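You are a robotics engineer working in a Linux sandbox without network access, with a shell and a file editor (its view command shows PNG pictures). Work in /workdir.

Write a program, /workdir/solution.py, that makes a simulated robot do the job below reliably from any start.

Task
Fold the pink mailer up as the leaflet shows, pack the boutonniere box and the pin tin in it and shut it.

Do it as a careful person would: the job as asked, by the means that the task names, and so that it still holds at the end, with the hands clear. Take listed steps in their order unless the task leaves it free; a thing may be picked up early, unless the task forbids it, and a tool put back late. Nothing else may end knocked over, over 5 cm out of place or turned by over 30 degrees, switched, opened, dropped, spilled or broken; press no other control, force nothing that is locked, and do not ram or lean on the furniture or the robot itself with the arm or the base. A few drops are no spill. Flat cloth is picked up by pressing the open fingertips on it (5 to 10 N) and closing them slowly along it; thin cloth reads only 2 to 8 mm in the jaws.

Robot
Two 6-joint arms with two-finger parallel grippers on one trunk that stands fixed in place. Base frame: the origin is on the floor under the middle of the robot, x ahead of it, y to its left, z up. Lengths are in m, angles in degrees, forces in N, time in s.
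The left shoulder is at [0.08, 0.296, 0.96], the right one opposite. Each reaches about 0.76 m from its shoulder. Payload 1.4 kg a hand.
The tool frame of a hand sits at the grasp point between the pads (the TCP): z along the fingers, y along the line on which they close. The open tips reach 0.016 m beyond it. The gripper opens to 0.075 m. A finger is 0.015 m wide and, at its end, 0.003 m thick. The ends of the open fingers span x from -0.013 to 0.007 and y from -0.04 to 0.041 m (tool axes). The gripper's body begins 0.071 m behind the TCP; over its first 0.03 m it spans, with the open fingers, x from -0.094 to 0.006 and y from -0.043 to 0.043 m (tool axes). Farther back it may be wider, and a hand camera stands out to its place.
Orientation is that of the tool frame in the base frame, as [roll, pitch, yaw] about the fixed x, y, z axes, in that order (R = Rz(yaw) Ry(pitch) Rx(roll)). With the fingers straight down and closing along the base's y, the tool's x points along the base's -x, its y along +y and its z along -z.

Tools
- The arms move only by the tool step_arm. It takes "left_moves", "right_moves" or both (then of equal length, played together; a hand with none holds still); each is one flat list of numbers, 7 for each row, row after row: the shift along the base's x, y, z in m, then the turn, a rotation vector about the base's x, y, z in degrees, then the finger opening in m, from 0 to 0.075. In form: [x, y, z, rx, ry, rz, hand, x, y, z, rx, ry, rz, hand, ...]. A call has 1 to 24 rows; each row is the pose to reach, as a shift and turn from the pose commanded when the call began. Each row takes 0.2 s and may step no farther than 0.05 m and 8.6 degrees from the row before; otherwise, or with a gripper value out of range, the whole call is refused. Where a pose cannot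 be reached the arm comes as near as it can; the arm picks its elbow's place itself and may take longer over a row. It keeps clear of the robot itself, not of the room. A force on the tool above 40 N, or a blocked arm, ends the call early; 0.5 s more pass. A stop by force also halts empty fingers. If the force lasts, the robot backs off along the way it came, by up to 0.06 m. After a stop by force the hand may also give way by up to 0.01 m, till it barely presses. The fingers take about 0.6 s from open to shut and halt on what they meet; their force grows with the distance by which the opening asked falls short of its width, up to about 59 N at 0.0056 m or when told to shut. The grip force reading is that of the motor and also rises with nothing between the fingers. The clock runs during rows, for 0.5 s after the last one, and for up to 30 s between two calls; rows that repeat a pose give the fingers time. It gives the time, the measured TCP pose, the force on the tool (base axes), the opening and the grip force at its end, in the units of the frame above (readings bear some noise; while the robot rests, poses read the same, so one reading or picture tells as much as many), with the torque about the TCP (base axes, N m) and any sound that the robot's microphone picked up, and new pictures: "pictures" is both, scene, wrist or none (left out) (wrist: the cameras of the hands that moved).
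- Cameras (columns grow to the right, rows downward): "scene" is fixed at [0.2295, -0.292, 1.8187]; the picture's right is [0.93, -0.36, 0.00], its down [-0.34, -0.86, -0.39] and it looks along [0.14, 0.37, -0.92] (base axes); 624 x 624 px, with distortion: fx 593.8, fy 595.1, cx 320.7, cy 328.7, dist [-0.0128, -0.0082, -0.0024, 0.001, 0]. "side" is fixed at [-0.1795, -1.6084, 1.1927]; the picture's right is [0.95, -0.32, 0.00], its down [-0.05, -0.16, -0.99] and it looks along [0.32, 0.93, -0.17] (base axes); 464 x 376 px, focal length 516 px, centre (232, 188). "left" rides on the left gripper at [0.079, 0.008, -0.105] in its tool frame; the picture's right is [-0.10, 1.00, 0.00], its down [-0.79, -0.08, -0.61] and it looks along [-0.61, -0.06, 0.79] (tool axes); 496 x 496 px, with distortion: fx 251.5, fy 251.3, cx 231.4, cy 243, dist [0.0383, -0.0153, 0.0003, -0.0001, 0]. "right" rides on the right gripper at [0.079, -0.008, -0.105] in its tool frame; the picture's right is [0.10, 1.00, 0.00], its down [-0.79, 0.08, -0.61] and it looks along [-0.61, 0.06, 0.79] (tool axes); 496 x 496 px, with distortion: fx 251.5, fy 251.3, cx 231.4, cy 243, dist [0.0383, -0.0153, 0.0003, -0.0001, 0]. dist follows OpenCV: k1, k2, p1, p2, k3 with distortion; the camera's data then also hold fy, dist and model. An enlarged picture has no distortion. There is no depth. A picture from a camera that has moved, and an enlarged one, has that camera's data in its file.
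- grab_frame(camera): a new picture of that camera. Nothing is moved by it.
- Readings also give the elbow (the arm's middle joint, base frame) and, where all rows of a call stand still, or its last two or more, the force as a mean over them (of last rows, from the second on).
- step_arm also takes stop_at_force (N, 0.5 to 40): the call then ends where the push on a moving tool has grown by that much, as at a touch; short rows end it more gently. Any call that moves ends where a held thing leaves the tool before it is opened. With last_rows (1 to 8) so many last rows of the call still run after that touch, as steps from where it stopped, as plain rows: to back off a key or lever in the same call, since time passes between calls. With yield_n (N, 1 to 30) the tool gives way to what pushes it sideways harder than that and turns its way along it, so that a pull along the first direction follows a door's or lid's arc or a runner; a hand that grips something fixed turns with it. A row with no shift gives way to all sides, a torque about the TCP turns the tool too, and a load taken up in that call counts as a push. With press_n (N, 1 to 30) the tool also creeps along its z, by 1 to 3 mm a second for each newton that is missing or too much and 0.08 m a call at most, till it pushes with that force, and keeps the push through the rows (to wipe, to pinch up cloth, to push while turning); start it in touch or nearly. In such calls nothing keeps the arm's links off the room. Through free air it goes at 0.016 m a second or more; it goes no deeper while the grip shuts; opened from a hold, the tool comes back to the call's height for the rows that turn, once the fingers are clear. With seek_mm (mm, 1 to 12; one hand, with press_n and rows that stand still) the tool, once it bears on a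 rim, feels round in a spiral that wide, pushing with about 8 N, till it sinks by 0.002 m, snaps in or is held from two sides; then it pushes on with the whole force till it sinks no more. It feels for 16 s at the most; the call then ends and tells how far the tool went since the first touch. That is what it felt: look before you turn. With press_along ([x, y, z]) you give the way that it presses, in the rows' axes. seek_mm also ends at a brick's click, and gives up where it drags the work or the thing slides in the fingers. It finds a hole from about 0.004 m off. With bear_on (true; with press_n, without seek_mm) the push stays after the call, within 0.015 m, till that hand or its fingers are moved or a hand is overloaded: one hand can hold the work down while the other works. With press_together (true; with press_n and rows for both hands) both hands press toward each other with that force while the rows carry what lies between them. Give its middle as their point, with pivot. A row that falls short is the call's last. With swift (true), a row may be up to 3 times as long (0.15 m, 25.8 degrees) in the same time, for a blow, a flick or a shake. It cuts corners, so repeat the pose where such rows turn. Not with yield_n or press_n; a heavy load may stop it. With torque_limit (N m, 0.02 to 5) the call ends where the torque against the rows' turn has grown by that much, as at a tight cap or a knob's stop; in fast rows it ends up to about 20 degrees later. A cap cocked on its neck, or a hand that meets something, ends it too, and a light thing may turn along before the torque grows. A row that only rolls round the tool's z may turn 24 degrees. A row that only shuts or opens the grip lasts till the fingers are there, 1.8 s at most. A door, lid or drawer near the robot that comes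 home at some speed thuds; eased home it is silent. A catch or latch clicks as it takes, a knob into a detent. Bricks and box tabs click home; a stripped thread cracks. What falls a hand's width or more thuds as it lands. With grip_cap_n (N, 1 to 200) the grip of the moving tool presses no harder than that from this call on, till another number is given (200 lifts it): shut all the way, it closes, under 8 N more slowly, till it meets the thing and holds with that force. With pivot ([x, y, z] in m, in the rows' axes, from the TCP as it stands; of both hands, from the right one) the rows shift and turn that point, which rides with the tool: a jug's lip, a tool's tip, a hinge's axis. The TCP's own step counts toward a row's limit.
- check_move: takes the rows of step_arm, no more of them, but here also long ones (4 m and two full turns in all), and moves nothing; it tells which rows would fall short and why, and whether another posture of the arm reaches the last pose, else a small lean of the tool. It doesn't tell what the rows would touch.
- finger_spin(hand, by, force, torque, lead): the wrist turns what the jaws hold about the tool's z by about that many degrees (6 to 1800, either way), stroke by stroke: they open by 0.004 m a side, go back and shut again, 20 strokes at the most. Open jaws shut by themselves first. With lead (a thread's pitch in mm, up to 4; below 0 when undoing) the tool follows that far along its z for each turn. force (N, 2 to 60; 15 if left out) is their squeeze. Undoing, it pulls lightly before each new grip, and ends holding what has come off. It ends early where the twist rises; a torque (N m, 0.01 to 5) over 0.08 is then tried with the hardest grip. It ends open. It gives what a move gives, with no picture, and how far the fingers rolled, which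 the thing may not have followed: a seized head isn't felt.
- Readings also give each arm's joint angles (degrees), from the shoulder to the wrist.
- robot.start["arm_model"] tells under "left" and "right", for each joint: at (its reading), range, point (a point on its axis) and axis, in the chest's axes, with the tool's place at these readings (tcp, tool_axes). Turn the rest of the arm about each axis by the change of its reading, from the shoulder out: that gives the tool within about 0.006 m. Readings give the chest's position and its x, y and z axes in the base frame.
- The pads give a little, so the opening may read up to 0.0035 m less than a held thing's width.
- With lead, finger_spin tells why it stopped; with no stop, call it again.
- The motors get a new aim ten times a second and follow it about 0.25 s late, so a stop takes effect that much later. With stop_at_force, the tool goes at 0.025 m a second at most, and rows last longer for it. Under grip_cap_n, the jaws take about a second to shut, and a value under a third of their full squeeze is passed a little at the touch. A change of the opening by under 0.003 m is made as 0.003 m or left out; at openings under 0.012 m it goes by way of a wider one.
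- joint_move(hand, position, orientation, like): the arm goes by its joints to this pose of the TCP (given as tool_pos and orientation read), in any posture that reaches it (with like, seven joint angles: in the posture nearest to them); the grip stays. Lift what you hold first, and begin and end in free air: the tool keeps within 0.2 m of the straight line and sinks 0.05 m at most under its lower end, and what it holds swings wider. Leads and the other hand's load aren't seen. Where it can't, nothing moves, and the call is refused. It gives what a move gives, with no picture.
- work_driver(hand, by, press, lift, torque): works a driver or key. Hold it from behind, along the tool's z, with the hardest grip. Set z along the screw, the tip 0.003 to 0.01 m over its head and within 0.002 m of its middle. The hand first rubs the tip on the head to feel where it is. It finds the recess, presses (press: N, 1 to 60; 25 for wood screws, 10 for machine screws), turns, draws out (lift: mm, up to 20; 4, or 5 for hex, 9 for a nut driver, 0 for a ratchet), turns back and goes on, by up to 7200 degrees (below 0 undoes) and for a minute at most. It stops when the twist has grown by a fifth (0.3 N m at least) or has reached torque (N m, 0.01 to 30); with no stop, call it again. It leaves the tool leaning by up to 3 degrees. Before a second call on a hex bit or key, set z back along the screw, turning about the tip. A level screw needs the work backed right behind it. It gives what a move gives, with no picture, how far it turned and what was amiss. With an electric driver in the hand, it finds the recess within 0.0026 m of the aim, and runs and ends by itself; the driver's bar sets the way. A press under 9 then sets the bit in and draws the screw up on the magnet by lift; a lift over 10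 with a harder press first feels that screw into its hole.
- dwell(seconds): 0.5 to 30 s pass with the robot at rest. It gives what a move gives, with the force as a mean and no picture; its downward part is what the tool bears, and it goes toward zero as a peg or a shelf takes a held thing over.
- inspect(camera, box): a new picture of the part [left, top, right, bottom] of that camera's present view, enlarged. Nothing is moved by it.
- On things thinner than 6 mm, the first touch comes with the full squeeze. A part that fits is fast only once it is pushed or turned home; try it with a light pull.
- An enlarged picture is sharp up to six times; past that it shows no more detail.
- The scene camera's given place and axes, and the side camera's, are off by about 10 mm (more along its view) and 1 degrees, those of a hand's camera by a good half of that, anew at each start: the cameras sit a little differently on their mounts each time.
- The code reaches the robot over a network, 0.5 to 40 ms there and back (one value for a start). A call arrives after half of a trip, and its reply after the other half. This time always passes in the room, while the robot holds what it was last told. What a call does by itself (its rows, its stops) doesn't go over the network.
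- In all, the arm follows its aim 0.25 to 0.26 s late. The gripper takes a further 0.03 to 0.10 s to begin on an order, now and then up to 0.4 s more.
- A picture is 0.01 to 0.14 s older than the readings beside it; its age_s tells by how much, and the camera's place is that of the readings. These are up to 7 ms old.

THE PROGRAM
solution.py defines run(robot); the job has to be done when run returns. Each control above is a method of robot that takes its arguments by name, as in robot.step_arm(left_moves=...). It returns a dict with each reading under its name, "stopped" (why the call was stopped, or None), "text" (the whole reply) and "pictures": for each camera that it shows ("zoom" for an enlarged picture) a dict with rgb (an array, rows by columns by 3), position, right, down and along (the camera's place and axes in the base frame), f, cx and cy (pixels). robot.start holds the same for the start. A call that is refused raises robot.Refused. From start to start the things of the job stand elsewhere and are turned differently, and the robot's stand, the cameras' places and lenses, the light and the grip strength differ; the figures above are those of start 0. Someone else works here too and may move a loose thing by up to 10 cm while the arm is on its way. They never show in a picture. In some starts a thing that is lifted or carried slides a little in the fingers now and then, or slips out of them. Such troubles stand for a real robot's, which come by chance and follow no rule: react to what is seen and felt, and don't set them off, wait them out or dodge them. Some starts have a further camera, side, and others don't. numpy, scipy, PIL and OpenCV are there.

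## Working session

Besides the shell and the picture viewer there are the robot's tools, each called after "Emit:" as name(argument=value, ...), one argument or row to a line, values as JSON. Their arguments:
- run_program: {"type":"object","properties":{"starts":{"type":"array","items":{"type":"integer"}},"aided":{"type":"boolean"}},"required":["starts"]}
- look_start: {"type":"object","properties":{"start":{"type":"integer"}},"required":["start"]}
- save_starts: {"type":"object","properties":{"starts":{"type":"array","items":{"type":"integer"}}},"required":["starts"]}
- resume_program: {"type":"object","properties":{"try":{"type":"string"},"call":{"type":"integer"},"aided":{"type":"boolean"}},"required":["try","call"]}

Start 0 reads:
t: 0.0
left_tool_pos: [0.3137, 0.242, 0.9417]
left_orientation: [-180.0, 0.5, 179.7]
left_wrist_force: [-0.2, -0.7, 0.1]
left_torque: [0.03, -0.03, -0.01]
left_width: 0.0751
left_grip_force: 0.0
left_joint angles: [11.1, 7.0, 0.0, 105.8, 66.7, 90.1, 10.8]
left_elbow: [0.111, 0.29, 1.222]
right_tool_pos: [0.382, -0.4339, 0.941]
right_orientation: [-179.4, 0.3, 179.7]
right_wrist_force: [0.4, -0.8, 0.5]
right_torque: [-0.03, -0.01, 0.0]
right_width: 0.0751
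right_grip_force: 0.0
right_joint angles: [-19.9, 26.1, 0.0, 81.2, 72.2, 90.4, -19.6]
right_elbow: [0.188, -0.346, 1.197]
chest position: [-0.0001, 0.0001, 0.96]
chest axes: [[1.0, -0.0002, 0.0], [0.0002, 1.0, 0.0], [0.0, 0.0, 1.0]]
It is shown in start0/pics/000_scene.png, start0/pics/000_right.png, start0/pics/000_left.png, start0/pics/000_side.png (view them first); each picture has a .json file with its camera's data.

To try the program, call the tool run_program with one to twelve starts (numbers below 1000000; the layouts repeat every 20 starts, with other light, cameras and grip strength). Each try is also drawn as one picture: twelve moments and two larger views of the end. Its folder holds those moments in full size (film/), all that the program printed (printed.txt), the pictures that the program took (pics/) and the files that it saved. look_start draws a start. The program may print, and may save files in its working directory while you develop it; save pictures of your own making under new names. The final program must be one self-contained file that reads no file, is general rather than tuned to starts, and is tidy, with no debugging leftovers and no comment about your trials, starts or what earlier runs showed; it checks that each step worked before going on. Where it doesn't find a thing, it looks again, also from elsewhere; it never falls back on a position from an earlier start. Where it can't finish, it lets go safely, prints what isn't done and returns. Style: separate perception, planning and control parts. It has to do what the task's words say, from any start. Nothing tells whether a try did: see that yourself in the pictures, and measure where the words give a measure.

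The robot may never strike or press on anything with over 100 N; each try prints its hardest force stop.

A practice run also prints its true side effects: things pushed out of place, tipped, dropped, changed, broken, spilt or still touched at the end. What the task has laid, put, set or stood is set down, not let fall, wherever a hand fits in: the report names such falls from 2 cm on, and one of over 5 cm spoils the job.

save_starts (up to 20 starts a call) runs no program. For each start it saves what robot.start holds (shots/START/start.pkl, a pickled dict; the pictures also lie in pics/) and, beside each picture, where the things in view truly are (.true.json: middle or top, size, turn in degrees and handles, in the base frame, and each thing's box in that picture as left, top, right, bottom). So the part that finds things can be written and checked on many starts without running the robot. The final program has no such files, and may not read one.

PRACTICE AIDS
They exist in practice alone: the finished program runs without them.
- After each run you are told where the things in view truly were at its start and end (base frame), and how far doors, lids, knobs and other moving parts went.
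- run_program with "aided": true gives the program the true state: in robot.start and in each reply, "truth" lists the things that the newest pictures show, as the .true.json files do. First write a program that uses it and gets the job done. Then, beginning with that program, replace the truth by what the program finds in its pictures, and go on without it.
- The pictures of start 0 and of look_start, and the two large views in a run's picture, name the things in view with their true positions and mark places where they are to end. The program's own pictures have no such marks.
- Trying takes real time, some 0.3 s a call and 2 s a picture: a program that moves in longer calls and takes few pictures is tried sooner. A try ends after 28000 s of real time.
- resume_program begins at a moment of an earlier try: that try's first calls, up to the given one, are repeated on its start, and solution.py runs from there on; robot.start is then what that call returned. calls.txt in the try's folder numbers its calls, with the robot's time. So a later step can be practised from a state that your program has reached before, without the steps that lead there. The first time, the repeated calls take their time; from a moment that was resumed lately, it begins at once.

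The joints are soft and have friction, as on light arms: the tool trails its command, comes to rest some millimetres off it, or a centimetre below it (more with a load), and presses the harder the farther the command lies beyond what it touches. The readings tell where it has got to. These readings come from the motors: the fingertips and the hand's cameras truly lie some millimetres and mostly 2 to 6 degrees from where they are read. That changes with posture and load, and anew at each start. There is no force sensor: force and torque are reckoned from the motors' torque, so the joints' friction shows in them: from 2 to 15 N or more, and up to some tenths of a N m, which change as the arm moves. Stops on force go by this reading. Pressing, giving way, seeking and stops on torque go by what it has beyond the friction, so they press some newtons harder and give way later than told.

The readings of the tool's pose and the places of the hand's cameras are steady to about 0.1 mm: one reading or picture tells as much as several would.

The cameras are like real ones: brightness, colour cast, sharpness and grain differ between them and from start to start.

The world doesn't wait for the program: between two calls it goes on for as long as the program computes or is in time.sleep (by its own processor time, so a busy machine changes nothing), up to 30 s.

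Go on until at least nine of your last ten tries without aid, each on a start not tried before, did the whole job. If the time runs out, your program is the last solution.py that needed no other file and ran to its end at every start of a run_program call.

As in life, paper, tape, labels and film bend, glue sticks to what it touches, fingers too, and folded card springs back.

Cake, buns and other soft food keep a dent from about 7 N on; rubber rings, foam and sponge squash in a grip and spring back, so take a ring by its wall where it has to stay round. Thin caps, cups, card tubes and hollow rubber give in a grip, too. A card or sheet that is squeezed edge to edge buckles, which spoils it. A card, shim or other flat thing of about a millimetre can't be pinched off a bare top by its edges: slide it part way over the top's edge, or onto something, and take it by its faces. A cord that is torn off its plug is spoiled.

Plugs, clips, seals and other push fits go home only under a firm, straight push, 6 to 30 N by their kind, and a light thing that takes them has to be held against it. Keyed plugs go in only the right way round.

```bash
cd /workdir; ls -laR . | head -60; nproc; free -g; python3 -c "import numpy, scipy, cv2, PIL; print(numpy.__version__, scipy.__version__, cv2.__version__, PIL.__version__)"; pip list 2>/dev/null
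```

```text
.:
total 16
drwxr-xr-x  4 agent agent 4096 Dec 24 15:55 .
drwxr-xr-x 22 root  root  4096 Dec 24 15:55 ..
drwxr-xr-x  2 agent agent 4096 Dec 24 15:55 pics
drwxr-xr-x  3 agent agent 4096 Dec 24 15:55 start0

./pics:
total 8
drwxr-xr-x 2 agent agent 4096 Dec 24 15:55 .
drwxr-xr-x 4 agent agent 4096 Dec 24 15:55 ..

./start0:
total 12
drwxr-xr-x 3 agent agent 4096 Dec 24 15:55 .
drwxr-xr-x 4 agent agent 4096 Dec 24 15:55 ..
drwxr-xr-x 2 agent agent 4096 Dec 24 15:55 pics

./start0/pics:
total 1412
drwxr-xr-x 2 agent agent   4096 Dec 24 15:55 .
drwxr-xr-x 3 agent agent   4096 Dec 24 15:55 ..
-rw-r--r-- 1 agent agent    277 Jan  1  1970 000_left.json
-rw-r--r-- 1 agent agent 356141 Jan  1  1970 000_left.png
-rw-r--r-- 1 agent agent    278 Jan  1  1970 000_right.json
-rw-r--r-- 1 agent agent 287742 Jan  1  1970 000_right.png
-rw-r--r-- 1 agent agent    277 Jan  1  1970 000_scene.json
-rw-r--r-- 1 agent agent 484763 Jan  1  1970 000_scene.png
-rw-r--r-- 1 agent agent    198 Jan  1  1970 000_side.json
-rw-r--r-- 1 agent agent 283873 Jan  1  1970 000_side.png
2
               total        used        free      shared  buff/cache   available
Mem:               3           0           3           0           0           3
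Swap:              0           0           0
2.3.5 1.16.1 4.12.0 12.3.0
```

View /workdir/start0/pics/000_scene.png

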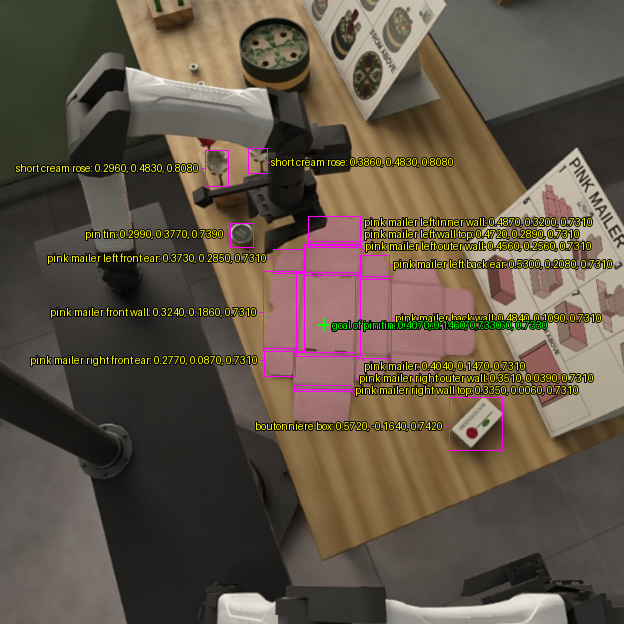

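View /workdir/start0/pics/000_right.png

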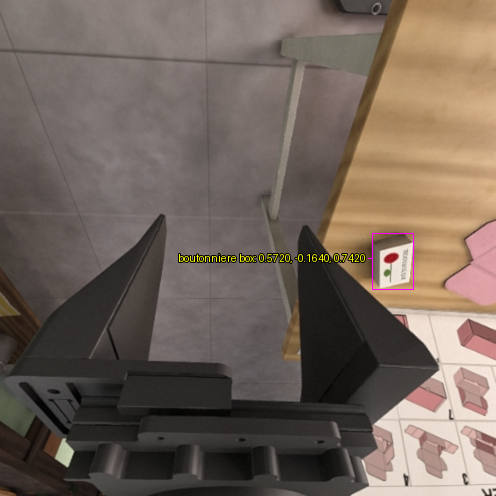

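View /workdir/start0/pics/000_left.png

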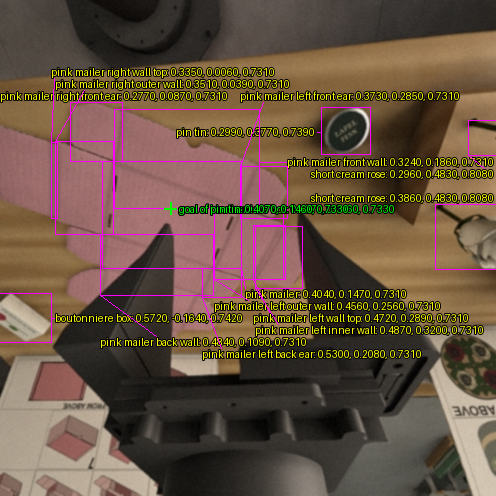

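View /workdir/start0/pics/000_side.png

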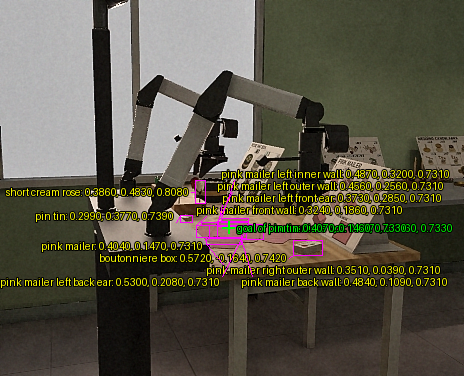

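Emit:
save_starts(
  starts=[0,1,2,3,4,5,6,7,8,9,10,11,12,13,14,15,16,17,18,19],
)

```text
shots/0: start.pkl, pics/000_scene.true.json, pics/000_right.true.json, pics/000_left.true.json, pics/000_side.true.json
shots/1: start.pkl, pics/000_scene.true.json, pics/000_right.true.json, pics/000_left.true.json, pics/000_side.true.json
shots/2: start.pkl, pics/000_scene.true.json, pics/000_right.true.json, pics/000_left.true.json, pics/000_side.true.json
shots/3: start.pkl, pics/000_scene.true.json, pics/000_right.true.json, pics/000_left.true.json, pics/000_side.true.json
shots/4: start.pkl, pics/000_scene.true.json, pics/000_right.true.json, pics/000_left.true.json, pics/000_side.true.json
shots/5: start.pkl, pics/000_scene.true.json, pics/000_right.true.json, pics/000_left.true.json, pics/000_side.true.json
shots/6: start.pkl, pics/000_scene.true.json, pics/000_right.true.json, pics/000_left.true.json, pics/000_side.true.json
shots/7: start.pkl, pics/000_scene.true.json, pics/000_right.true.json, pics/000_left.true.json, pics/000_side.true.json
shots/8: start.pkl, pics/000_scene.true.json, pics/000_right.true.json, pics/000_left.true.json, pics/000_side.true.json
shots/9: start.pkl, pics/000_scene.true.json, pics/000_right.true.json, pics/000_left.true.json, pics/000_side.true.json
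shots/10: start.pkl, pics/000_scene.true.json, pics/000_right.true.json, pics/000_left.true.json, pics/000_side.true.json
shots/11: start.pkl, pics/000_scene.true.json, pics/000_right.true.json, pics/000_left.true.json, pics/000_side.true.json
shots/12: start.pkl, pics/000_scene.true.json, pics/000_right.true.json, pics/000_left.true.json, pics/000_side.true.json
shots/13: start.pkl, pics/000_scene.true.json, pics/000_right.true.json, pics/000_left.true.json, pics/000_side.true.json
shots/14: start.pkl, pics/000_scene.true.json, pics/000_right.true.json, pics/000_left.true.json, pics/000_side.true.json
shots/15: start.pkl, pics/000_scene.true.json, pics/000_right.true.json, pics/000_left.true.json, pics/000_side.true.json
shots/16: start.pkl, pics/000_scene.true.json, pics/000_right.true.json, pics/000_left.true.json, pics/000_side.true.json
shots/17: start.pkl, pics/000_scene.true.json, pics/000_right.true.json, pics/000_left.true.json, pics/000_side.true.json
shots/18: start.pkl, pics/000_scene.true.json, pics/000_right.true.json, pics/000_left.true.json, pics/000_side.true.json
shots/19: start.pkl, pics/000_scene.true.json, pics/000_right.true.json, pics/000_left.true.json, pics/000_side.true.json
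```

```bash
cd /workdir; cat start0/pics/*.json; ls -R shots | head -40
```

```text
{"position": [0.2342, 0.2505, 1.0451], "right": [0.1022, 0.9948, 0.0017], "down": [0.7817, -0.0814, 0.6182], "along": [0.6152, -0.0619, -0.786], "f": 251.5, "cx": 231.4, "cy": 243.0, "fy": 251.3, "dist": [0.0383, -0.0153, 0.0003, -0.0001, 0], "model": "radial", "age_s": 0.021}{"position": [0.3023, -0.4397, 1.0447], "right": [-0.0924, 0.9957, -0.0098], "down": [0.784, 0.0788, 0.6158], "along": [0.6138, 0.0492, -0.7879], "f": 251.5, "cx": 231.4, "cy": 243.0, "fy": 251.3, "dist": [0.0383, -0.0153, 0.0003, -0.0001, 0], "model": "radial", "age_s": 0.024}{"position": [0.2295, -0.292, 1.8187], "right": [0.9312, -0.3646, 0.0], "down": [-0.3353, -0.8563, -0.3928], "along": [0.1432, 0.3658, -0.9196], "f": 593.8, "cx": 320.7, "cy": 328.7, "fy": 595.1, "dist": [-0.0128, -0.0082, -0.0024, 0.001, 0], "model": "radial", "age_s": 0.044}{"position": [-0.1795, -1.6084, 1.1927], "right": [0.9464, -0.323, 0.0], "down": [-0.0539, -0.1579, -0.986], "along": [0.3184, 0.9331, -0.1668], "f": 516.5, "cx": 232.0, "cy": 188.0, "age_s": 0.019}shots:
0
1
10
11
12
13
14
15
16
17
18
19
2
3
4
5
6
7
8
9

shots/0:
pics
start.pkl

shots/0/pics:
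000_left.json
000_left.png
000_left.true.json
000_right.json
000_right.png
000_right.true.json
000_scene.json
000_scene.png
000_scene.true.json
000_side.json
000_side.png
000_side.true.json
```

```bash
cd /workdir; python3 -c "
import pickle,json,pprint
s=pickle.load(open('shots/0/start.pkl','rb'))
for k,v in s.items():
    if k=='pictures':
        for c,p in v.items(): print(c,{a:(b.shape if hasattr(b,'shape') else b) for a,b in p.items()})
    else: print(k,':',v)
"; cat shots/0/pics/000_scene.true.json
```

```text
stopped : None
text : t: 0.0
left_tool_pos: [0.3137, 0.242, 0.9417]
left_orientation: [-180.0, 0.5, 179.7]
left_wrist_force: [-0.2, -0.7, 0.1]
left_torque: [0.03, -0.03, -0.01]
left_width: 0.0751
left_grip_force: 0.0
left_joint angles: [11.1, 7.0, 0.0, 105.8, 66.7, 90.1, 10.8]
left_elbow: [0.111, 0.29, 1.222]
right_tool_pos: [0.382, -0.4339, 0.941]
right_orientation: [-179.4, 0.3, 179.7]
right_wrist_force: [0.4, -0.8, 0.5]
right_torque: [-0.03, -0.01, 0.0]
right_width: 0.0751
right_grip_force: 0.0
right_joint angles: [-19.9, 26.1, 0.0, 81.2, 72.2, 90.4, -19.6]
right_elbow: [0.188, -0.346, 1.197]
chest position: [-0.0001, 0.0001, 0.96]
chest axes: [[1.0, -0.0002, 0.0], [0.0002, 1.0, 0.0], [0.0, 0.0, 1.0]]
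t : 0.0
left_tool_pos : [0.3137, 0.242, 0.9417]
left_orientation : [-180.0, 0.5, 179.7]
left_wrist_force : [-0.2, -0.7, 0.1]
left_torque : [0.03, -0.03, -0.01]
left_width : 0.0751
left_grip_force : 0.0
left_joint angles : [11.1, 7.0, 0.0, 105.8, 66.7, 90.1, 10.8]
left_elbow : [0.111, 0.29, 1.222]
right_tool_pos : [0.382, -0.4339, 0.941]
right_orientation : [-179.4, 0.3, 179.7]
right_wrist_force : [0.4, -0.8, 0.5]
right_torque : [-0.03, -0.01, 0.0]
right_width : 0.0751
right_grip_force : 0.0
right_joint angles : [-19.9, 26.1, 0.0, 81.2, 72.2, 90.4, -19.6]
right_elbow : [0.188, -0.346, 1.197]
chest position : [-0.0001, 0.0001, 0.96]
chest axes : [[1.0, -0.0002, 0.0], [0.0002, 1.0, 0.0], [0.0, 0.0, 1.0]]
scene {'position': (3,), 'right': (3,), 'down': (3,), 'along': (3,), 'f': 593.8, 'cx': 320.7, 'cy': 328.7, 'fy': 595.1, 'dist': (5,), 'model': 'radial', 'age_s': 0.044, 'rgb': (624, 624, 3)}
right {'position': (3,), 'right': (3,), 'down': (3,), 'along': (3,), 'f': 251.5, 'cx': 231.4, 'cy': 243.0, 'fy': 251.3, 'dist': (5,), 'model': 'radial', 'age_s': 0.024, 'rgb': (496, 496, 3)}
left {'position': (3,), 'right': (3,), 'down': (3,), 'along': (3,), 'f': 251.5, 'cx': 231.4, 'cy': 243.0, 'fy': 251.3, 'dist': (5,), 'model': 'radial', 'age_s': 0.021, 'rgb': (496, 496, 3)}
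side {'position': (3,), 'right': (3,), 'down': (3,), 'along': (3,), 'f': 516.5, 'cx': 232.0, 'cy': 188.0, 'age_s': 0.019, 'rgb': (376, 464, 3)}
arm_model : {'left': {'at': [11.12, 7.04, 0.0, 105.8, 66.72, 90.11, 10.82], 'range': [[-148.0, 173.0], [-88.0, 118.0], [0.0, 0.0], [2.0, 175.0], [-88.0, 88.0], [2.0, 178.0], [-118.0, 118.0]], 'point': [[0.06, 0.3, -0.0409], [0.0796, 0.2961, 0.0], [0.0796, 0.2961, 0.0], [0.1114, 0.2899, 0.262], [0.3558, 0.2419, 0.2222], [0.3951, 0.2342, 0.1485], [0.3566, 0.2418, 0.1129]], 'axis': [[0.0, 0.0, -1.0], [0.1928, 0.9812, 0.0], [0.0, 0.0, 0.0], [0.1928, 0.9812, 0.0], [0.1928, 0.9812, 0.0], [0.9812, -0.1928, 0.0076], [-0.0079, -0.0004, 1.0]], 'slides': [False, False, False, False, False, False, False], 'tcp': [0.3136, 0.2421, -0.0184], 'tool_axes': [[-1.0, 0.0052, -0.0079], [0.0052, 1.0, 0.0004], [0.0079, 0.0004, -1.0]]}, 'right': {'at': [-19.93, 26.13, 0.0, 81.17, 72.23, 90.42, -19.6], 'range': [[-148.0, 173.0], [-88.0, 118.0], [0.0, 0.0], [2.0, 175.0], [-88.0, 88.0], [2.0, 178.0], [-118.0, 118.0]], 'point': [[0.06, -0.3, -0.0409], [0.0788, -0.3068, 0.0], [0.0788, -0.3068, 0.0], [0.1881, -0.3464, 0.237], [0.4248, -0.4322, 0.2215], [0.4625, -0.4459, 0.1478], [0.4255, -0.4328, 0.1122]], 'axis': [[0.0, 0.0, 1.0], [0.3409, 0.9401, 0.0], [0.0, 0.0, 0.0], [0.3409, 0.9401, 0.0], [0.3409, 0.9401, 0.0], [-0.9401, 0.3408, -0.0082], [0.0052, -0.0096, -0.9999]], 'slides': [False, False, False, False, False, False, False], 'tcp': [0.3822, -0.4338, -0.0191], 'tool_axes': [[-1.0, 0.0057, -0.0052], [0.0058, 0.9999, -0.0096], [0.0052, -0.0096, -0.9999]]}}
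{"time_s": 0.0, "things": [{"name": "pink mailer", "centre": [0.404, 0.147, 0.731], "size": [0.176, 0.113, 0.003], "yaw": -116.0, "tilt": 0, "foot_top_z": [0.73, 0.733], "box": [296, 272, 360, 356]}, {"name": "boutonniere box", "centre": [0.572, -0.164, 0.742], "size": [0.09, 0.046, 0.024], "yaw": -158.0, "tilt": 0, "foot_top_z": [0.73, 0.754], "box": [449, 397, 502, 450]}, {"name": "pink mailer inside", "top": [0.407, 0.146, 0.733], "size": [0.132, 0.086], "yaw": -116.0}, {"name": "pin tin", "centre": [0.299, 0.377, 0.739], "size": [0.048, 0.048, 0.018], "yaw": 121.0, "tilt": 0, "foot_top_z": [0.73, 0.748], "box": [230, 223, 253, 247]}, {"name": "pink mailer front wall", "centre": [0.324, 0.186, 0.731], "moves": "turns", "axis": [0.44, 0.9, 0.0], "pivot": [0.353, 0.172, 0.731], "now": 0.0, "shut_open": [90.0, 0.0], "box": [263, 271, 304, 351]}, {"name": "pink mailer left front ear", "centre": [0.373, 0.285, 0.731], "handles": [[0.385, 0.3, 0.731]], "moves": "turns", "axis": [0.9, -0.44, 0.0], "pivot": [0.36, 0.263, 0.731], "now": -0.0, "shut_open": [90.0, 0.0], "box": [273, 249, 305, 273]}, {"name": "short cream rose", "centre": [0.296, 0.483, 0.808], "size": [0.046, 0.046, 0.14], "yaw": -90.0, "tilt": 1, "foot_top_z": [0.737, 0.879], "box": [205, 150, 228, 186]}, {"name": "pink mailer left outer wall", "centre": [0.456, 0.256, 0.731], "moves": "turns", "axis": [0.9, -0.44, 0.0], "pivot": [0.442, 0.227, 0.731], "now": -0.0, "shut_open": [90.0, 0.0], "box": [304, 244, 361, 275]}, {"name": "short cream rose", "centre": [0.386, 0.483, 0.808], "size": [0.046, 0.046, 0.14], "yaw": -90.0, "tilt": 1, "foot_top_z": [0.737, 0.879], "box": [248, 148, 267, 173]}, {"name": "pink mailer left wall top", "centre": [0.472, 0.289, 0.731], "moves": "turns", "axis": [0.9, -0.44, 0.0], "pivot":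 [0.47, 0.285, 0.731], "now": 0.0, "shut_open": [90.0, 0.0], "box": [308, 241, 360, 247]}, {"name": "pink mailer right front ear", "centre": [0.277, 0.087, 0.731], "handles": [[0.272, 0.067, 0.731]], "moves": "turns", "axis": [-0.9, 0.44, 0.0], "pivot": [0.286, 0.11, 0.731], "now": -0.0, "shut_open": [90.0, 0.0], "box": [264, 348, 295, 376]}, {"name": "pink mailer left inner wall", "centre": [0.487, 0.32, 0.731], "handles": [[0.498, 0.342, 0.731]], "moves": "turns", "axis": [0.9, -0.44, 0.0], "pivot": [0.473, 0.292, 0.731], "now": 0.0, "shut_open": [90.0, 0.0], "box": [308, 216, 360, 245]}, {"name": "pink mailer right outer wall", "centre": [0.351, 0.039, 0.731], "moves": "turns", "axis": [-0.9, 0.44, 0.0], "pivot": [0.365, 0.068, 0.731], "now": -0.0, "shut_open": [90.0, 0.0], "box": [293, 352, 355, 389]}, {"name": "pink mailer back wall", "centre": [0.484, 0.109, 0.731], "moves": "turns", "axis": [-0.44, -0.9, 0.0], "pivot": [0.454, 0.123, 0.731], "now": -0.0, "shut_open": [90.0, 0.0], "box": [355, 276, 391, 358]}, {"name": "pink mailer left back ear", "centre": [0.53, 0.208, 0.731], "handles": [[0.535, 0.227, 0.731]], "moves": "turns", "axis": [0.9, -0.44, 0.0], "pivot": [0.521, 0.185, 0.731], "now": 0.0, "shut_open": [90.0, 0.0], "box": [360, 255, 389, 279]}, {"name": "pink mailer right wall top", "centre": [0.335, 0.006, 0.731], "moves": "turns", "axis": [-0.9, 0.44, 0.0], "pivot": [0.337, 0.009, 0.731], "now": 0.0, "shut_open": [90.0, 0.0], "box": [294, 385, 351, 391]}]}
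```

```bash
cd /workdir; mkdir -p v; python3 -c "
from PIL import Image
for k in range(2):
    W=Image.new('RGB',(624*3,624*2))
    for i in range(6):
        W.paste(Image.open(f'shots/{k*6+i}/pics/000_scene.png'),(624*(i%3),624*(i//3)))
    W.save(f'v/m{k}.png')
W=Image.new('RGB',(624*4,624*2))
for i in range(8):
    W.paste(Image.open(f'shots/{12+i}/pics/000_scene.png'),(624*(i%4),624*(i//4)))
W.resize((1872,936)).save('v/m2.png')
"
```

```text
(no output)
```

View /workdir/v/m0.png

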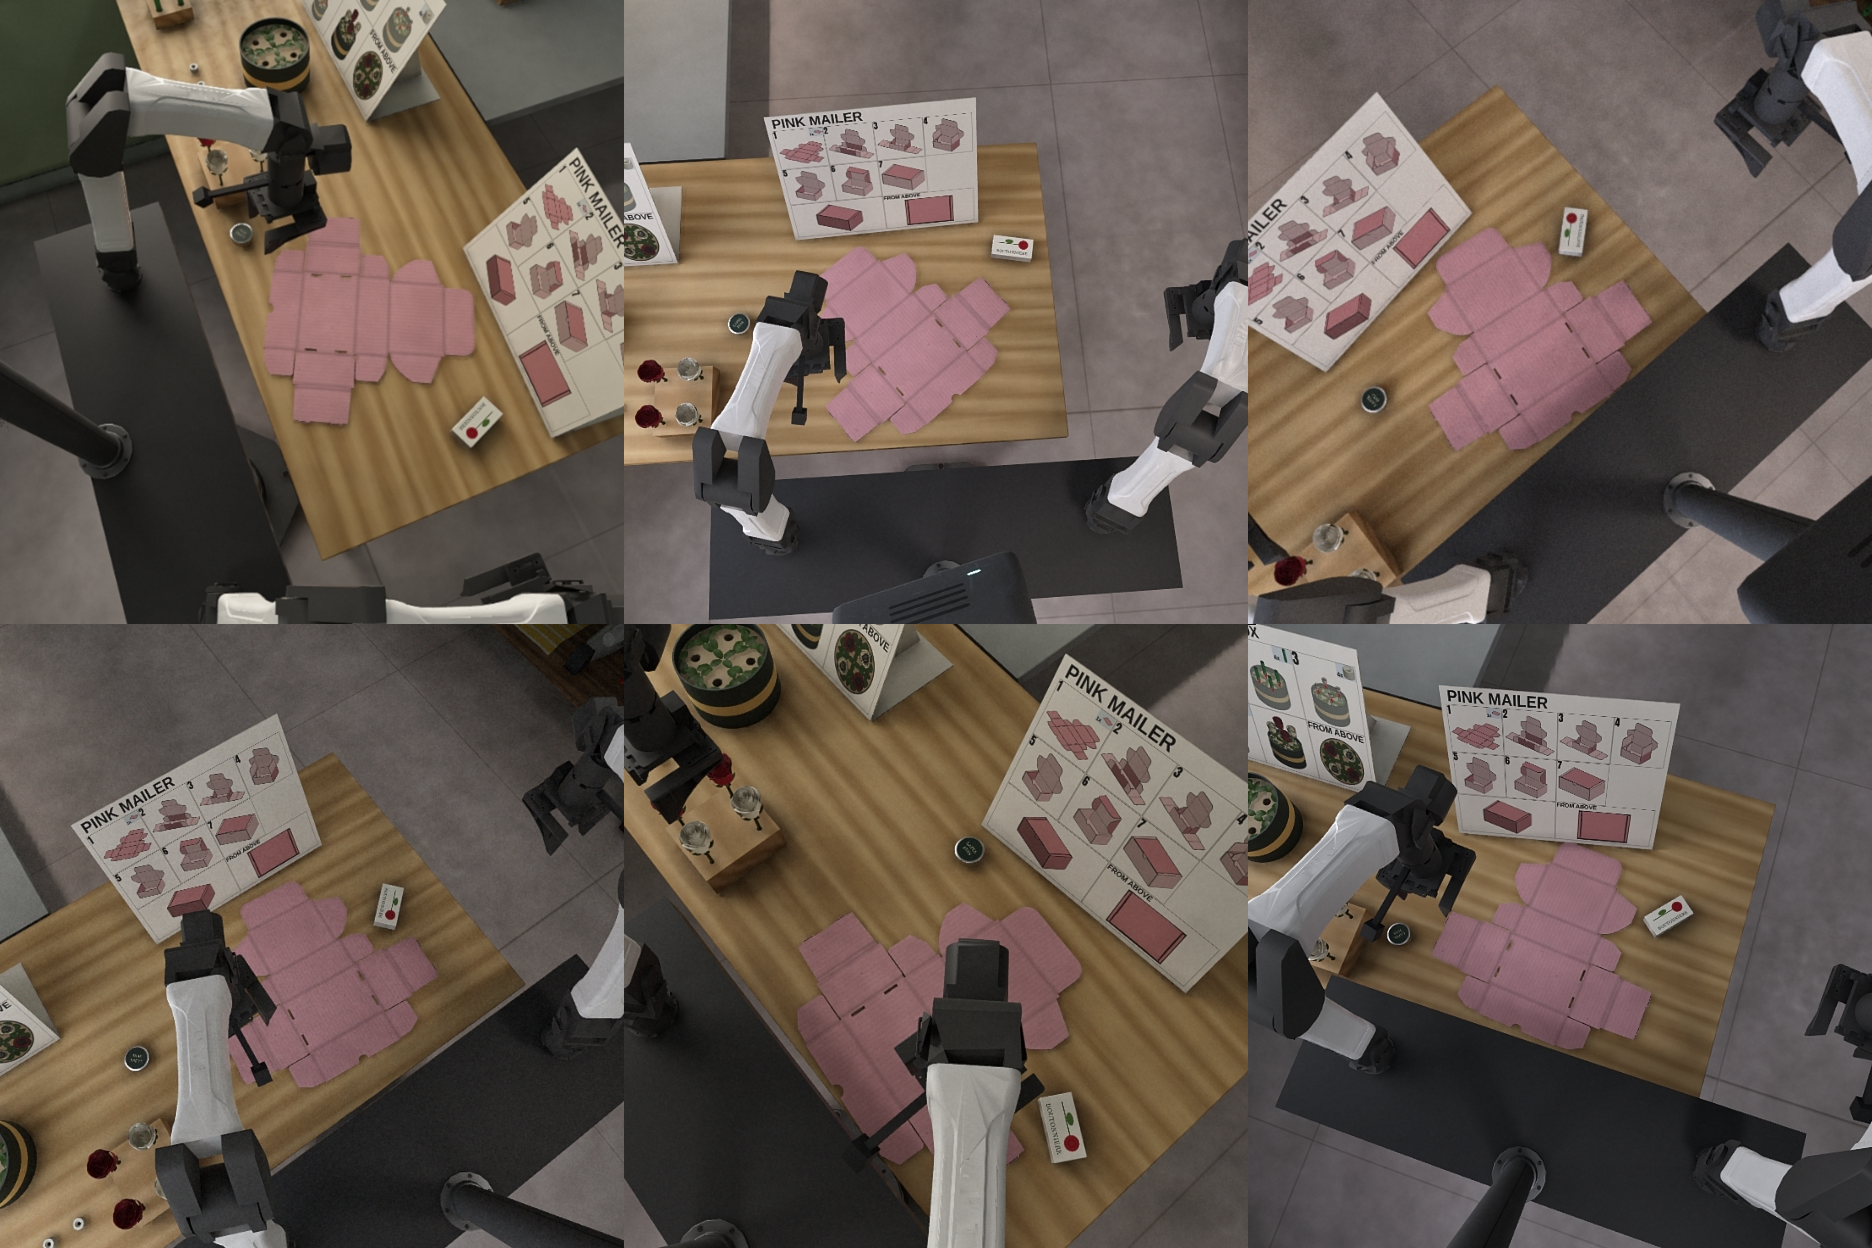

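View /workdir/v/m1.png

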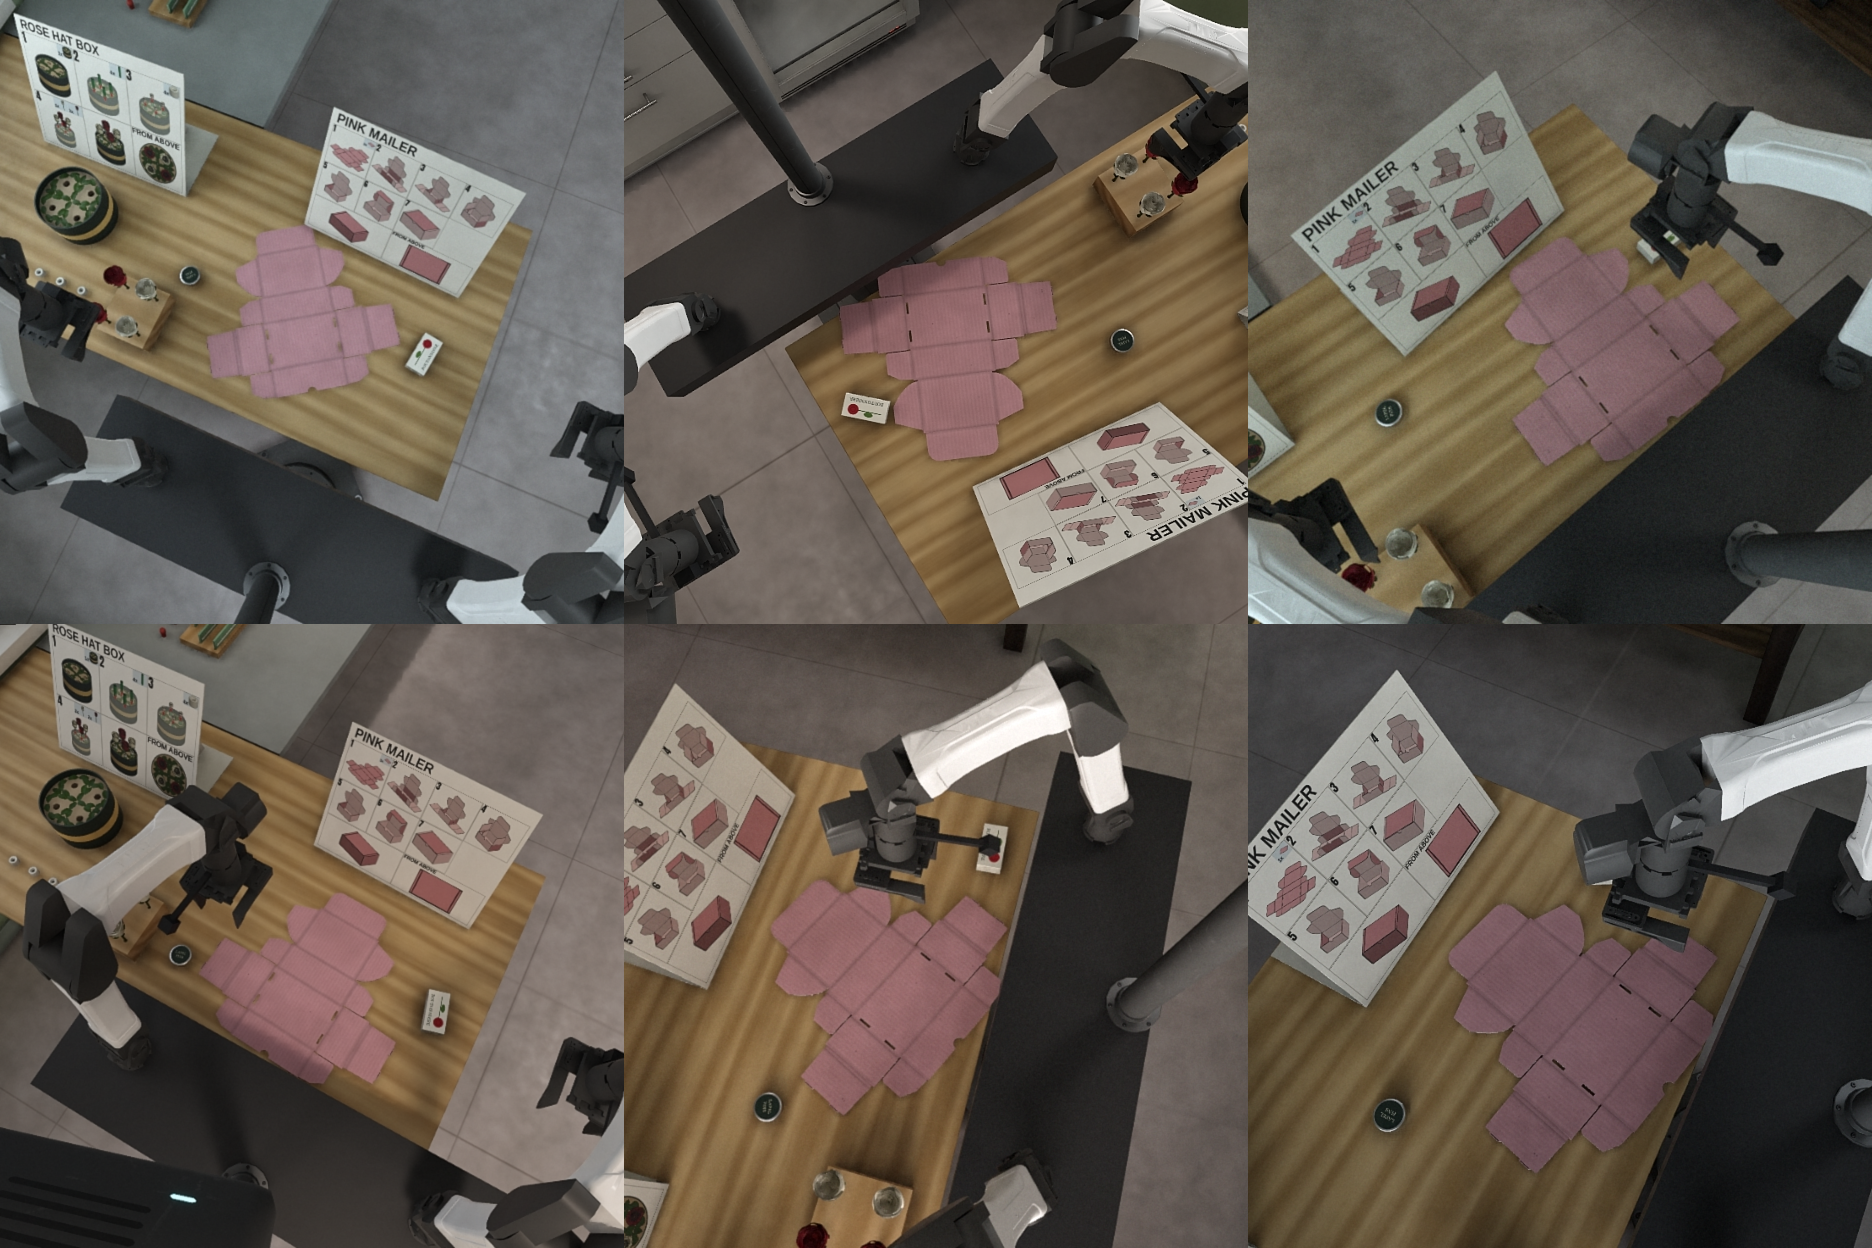

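View /workdir/v/m2.png

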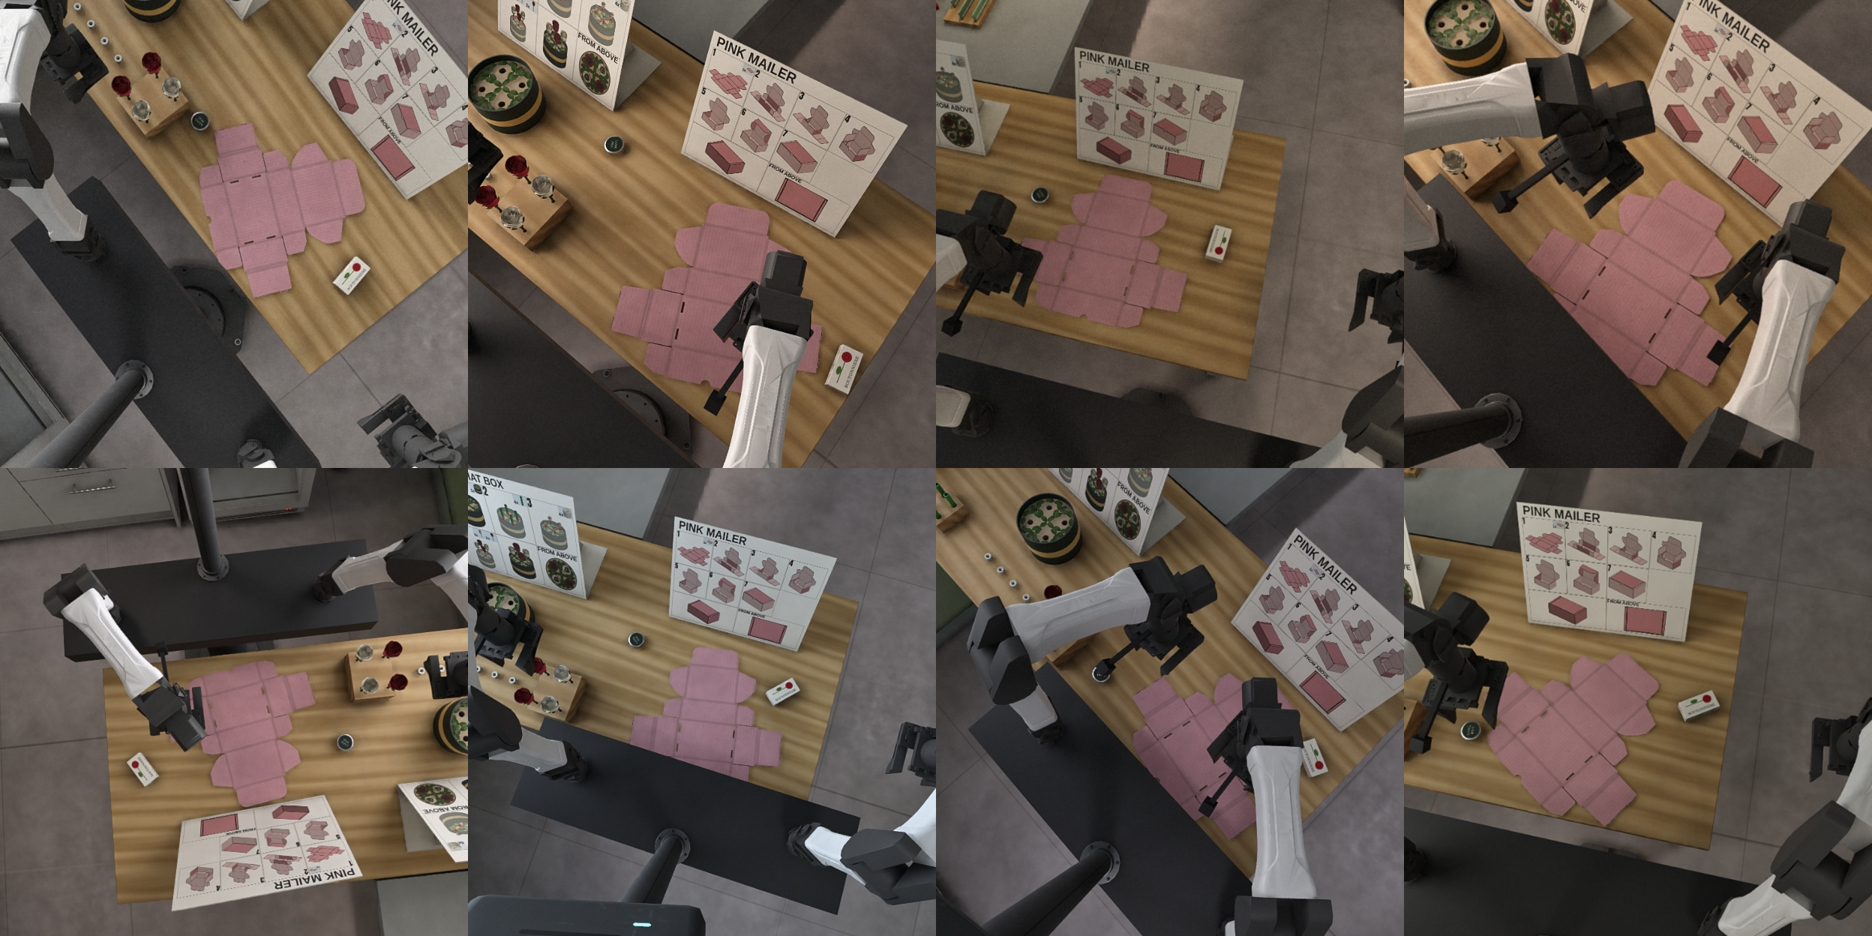

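```bash
cd /workdir; python3 -c "
import json,glob,pickle
for i in range(20):
    T={}
    for f in glob.glob(f'shots/{i}/pics/*.true.json'):
        for t in json.load(open(f))['things']: T[t['name']]=t
    s=pickle.load(open(f'shots/{i}/start.pkl','rb'))
    print(i,[ (n[:7],T[n]['centre'],T[n]['size'],T[n]['yaw']) for n in ['pink mailer','boutonniere box','pin tin'] if n in T], 'side' in s['pictures'], s['chest position'], s['pictures']['scene']['position'], s['pictures']['scene']['f'])
    if i<2: print(sorted(T))
"
```

```text
0 [('pink ma', [0.404, 0.147, 0.731], [0.176, 0.113, 0.003], -116.0), ('boutonn', [0.572, -0.164, 0.742], [0.09, 0.046, 0.024], -158.0), ('pin tin', [0.299, 0.377, 0.739], [0.048, 0.048, 0.018], 121.0)] True [-0.0001, 0.0001, 0.96] [ 0.2295 -0.292   1.8187] 593.8
['boutonniere box', 'pin tin', 'pink mailer', 'pink mailer back wall', 'pink mailer front wall', 'pink mailer inside', 'pink mailer left back ear', 'pink mailer left front ear', 'pink mailer left inner wall', 'pink mailer left outer wall', 'pink mailer left wall top', 'pink mailer right front ear', 'pink mailer right outer wall', 'pink mailer right wall top', 'short cream rose']
1 [('pink ma', [0.412, 0.027, 0.731], [0.176, 0.113, 0.003], -53.0), ('boutonn', [0.647, -0.196, 0.742], [0.09, 0.046, 0.024], -101.0), ('pin tin', [0.509, 0.418, 0.739], [0.048, 0.048, 0.018], -42.0)] True [-0.0, 0.0, 0.96] [0.0977 0.004  2.1439] 662.6
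['boutonniere box', 'pin tin', 'pink mailer', 'pink mailer back wall', 'pink mailer front wall', 'pink mailer inside', 'pink mailer left back ear', 'pink mailer left front ear', 'pink mailer left inner wall', 'pink mailer left lid wing', 'pink mailer left outer wall', 'pink mailer left wall top', 'pink mailer lid', 'pink mailer tuck flap', 'short cream rose']
2 [('pink ma', [0.298, 0.032, 0.731], [0.176, 0.113, 0.003], -97.0), ('boutonn', [0.458, -0.185, 0.742], [0.09, 0.046, 0.024], -48.0), ('pin tin', [0.448, 0.316, 0.739], [0.048, 0.048, 0.018], 1.0)] True [0.0001, -0.0001, 0.9602] [0.1525 0.1104 1.8308] 571.8
3 [('pink ma', [0.357, -0.023, 0.731], [0.176, 0.113, 0.003], -95.0), ('boutonn', [0.467, -0.245, 0.742], [0.09, 0.046, 0.024], 132.0), ('pin tin', [0.489, 0.353, 0.739], [0.048, 0.048, 0.018], 49.0)] True [0.0002, 0.0001, 0.96] [0.1833 0.1307 1.7812] 528.7
4 [('pink ma', [0.299, 0.078, 0.731], [0.176, 0.113, 0.003], -95.0), ('boutonn', [0.391, -0.16, 0.742], [0.09, 0.046, 0.024], -120.0), ('pin tin', [0.576, 0.253, 0.739], [0.048, 0.048, 0.018], -93.0)] True [0.0001, 0.0001, 0.96] [ 0.2337 -0.107   1.6963] 663.5
5 [('pink ma', [0.301, 0.092, 0.731], [0.176, 0.113, 0.003], -95.0), ('boutonn', [0.494, -0.122, 0.742], [0.09, 0.046, 0.024], -41.0), ('pin tin', [0.287, 0.394, 0.739], [0.048, 0.048, 0.018], 136.0)] True [-0.0, -0.0001, 0.9601] [ 0.1409 -0.0315  1.7682] 504.4
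6 [('pink ma', [0.438, 0.139, 0.731], [0.176, 0.113, 0.003], -57.0), ('boutonn', [0.515, -0.135, 0.742], [0.09, 0.046, 0.024], -9.0), ('pin tin', [0.477, 0.454, 0.739], [0.048, 0.048, 0.018], 141.0)] True [-0.0002, -0.0, 0.96] [0.231 0.01  1.855] 479.2
7 [('pink ma', [0.299, 0.095, 0.731], [0.176, 0.113, 0.003], -115.0), ('boutonn', [0.369, -0.146, 0.742], [0.09, 0.046, 0.024], -133.0), ('pin tin', [0.532, 0.373, 0.739], [0.048, 0.048, 0.018], -102.0)] True [0.0001, -0.0002, 0.9599] [0.4281 0.011  1.8662] 546.5
8 [('pink ma', [0.296, -0.077, 0.731], [0.176, 0.113, 0.003], -93.0), ('boutonn', [0.446, -0.294, 0.742], [0.09, 0.046, 0.024], 90.0), ('pin tin', [0.502, 0.304, 0.739], [0.048, 0.048, 0.018], -19.0)] True [0.0, 0.0002, 0.96] [0.1318 0.1915 1.744 ] 584.9
9 [('pink ma', [0.3, 0.096, 0.731], [0.176, 0.113, 0.003], -94.0), ('boutonn', [0.432, -0.177, 0.742], [0.09, 0.046, 0.024], -165.0), ('pin tin', [0.28, 0.375, 0.739], [0.048, 0.048, 0.018], -76.0)] True [-0.0002, 0.0001, 0.9598] [ 0.0885 -0.0609  1.8101] 499.6
10 [('pink ma', [0.317, 0.058, 0.731], [0.176, 0.113, 0.003], -116.0), ('boutonn', [0.242, -0.27, 0.742], [0.09, 0.046, 0.024], 94.0), ('pin tin', [0.494, 0.301, 0.739], [0.048, 0.048, 0.018], 105.0)] True [-0.0, -0.0001, 0.96] [0.2083 0.2982 1.8331] 629.5
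11 [('pink ma', [0.31, 0.022, 0.731], [0.176, 0.113, 0.003], -104.0), ('boutonn', [0.46, -0.26, 0.742], [0.09, 0.046, 0.024], -63.0), ('pin tin', [0.546, 0.275, 0.739], [0.048, 0.048, 0.018], -1.0)] True [0.0, -0.0001, 0.9599] [0.2238 0.3177 1.7341] 666.7
12 [('pink ma', [0.422, 0.149, 0.731], [0.176, 0.113, 0.003], -115.0), ('boutonn', [0.515, -0.144, 0.742], [0.09, 0.046, 0.024], 11.0), ('pin tin', [0.456, 0.414, 0.739], [0.048, 0.048, 0.018], 99.0)] True [0.0001, 0.0, 0.9601] [0.3007 0.0514 1.8659] 574.1
13 [('pink ma', [0.394, -0.077, 0.731], [0.176, 0.113, 0.003], -64.0), ('boutonn', [0.489, -0.34, 0.742], [0.09, 0.046, 0.024], 12.0), ('pin tin', [0.59, 0.391, 0.739], [0.048, 0.048, 0.018], -145.0)] True [0.0, -0.0, 0.96] [ 0.2575 -0.1516  1.76  ] 612.0
14 [('pink ma', [0.443, 0.188, 0.731], [0.176, 0.113, 0.003], -91.0), ('boutonn', [0.59, -0.098, 0.742], [0.09, 0.046, 0.024], 175.0), ('pin tin', [0.621, 0.407, 0.739], [0.048, 0.048, 0.018], -133.0)] True [0.0001, 0.0, 0.9601] [ 0.1618 -0.0978  1.7525] 560.9
15 [('pink ma', [0.259, 0.01, 0.731], [0.176, 0.113, 0.003], -77.0), ('boutonn', [0.512, -0.202, 0.742], [0.09, 0.046, 0.024], -52.0), ('pin tin', [0.408, 0.294, 0.739], [0.048, 0.048, 0.018], -126.0)] True [-0.0002, -0.0001, 0.9599] [ 0.1836 -0.1357  1.7268] 642.1
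16 [('pink ma', [0.337, 0.03, 0.731], [0.176, 0.113, 0.003], -81.0), ('boutonn', [0.492, -0.272, 0.742], [0.09, 0.046, 0.024], -147.0), ('pin tin', [0.476, 0.327, 0.739], [0.048, 0.048, 0.018], -133.0)] True [0.0, 0.0, 0.9599] [0.4926 0.0497 1.8176] 489.1
17 [('pink ma', [0.244, 0.007, 0.731], [0.176, 0.113, 0.003], -79.0), ('boutonn', [0.454, -0.172, 0.742], [0.09, 0.046, 0.024], -43.0), ('pin tin', [0.478, 0.308, 0.739], [0.048, 0.048, 0.018], 52.0)] True [-0.0, 0.0001, 0.9601] [ 0.1424 -0.0381  1.7983] 468.2
18 [('pink ma', [0.278, 0.032, 0.731], [0.176, 0.113, 0.003], -99.0), ('boutonn', [0.492, -0.182, 0.742], [0.09, 0.046, 0.024], -115.0), ('pin tin', [0.246, 0.363, 0.739], [0.048, 0.048, 0.018], 129.0)] True [-0.0, -0.0001, 0.9599] [ 0.168  -0.0134  1.7524] 513.5
19 [('pink ma', [0.387, 0.118, 0.731], [0.176, 0.113, 0.003], -123.0), ('boutonn', [0.55, -0.2, 0.742], [0.09, 0.046, 0.024], -56.0), ('pin tin', [0.375, 0.327, 0.739], [0.048, 0.048, 0.018], 10.0)] True [-0.0002, -0.0001, 0.9598] [ 0.1218 -0.1517  1.7632] 598.3
```

```bash
cd /workdir; cat > solution.py <<'EOF'
import numpy as np, pickle
from PIL import Image
def run(robot):
    print([k for k in dir(robot)])
    r=robot.inspect(camera='scene',box=[130,80,370,250])
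    print(r['text']); print({k:(v if k!='rgb' else v.shape) for k,v in r['pictures']['zoom'].items()})
    for b in ([135,110,255,190],[240,100,360,180],[150,150,270,240],[250,150,360,240],[190,240,400,450]):
        r=robot.inspect(camera='scene',box=b)
    import json
    print(json.dumps(robot.start.get('truth'),indent=0)[:200])
    r=robot.grab_frame(camera='scene')
    print(r['text'])
    for t in r.get('truth',[]): print(t)
EOF
```

```text
(no output)
```

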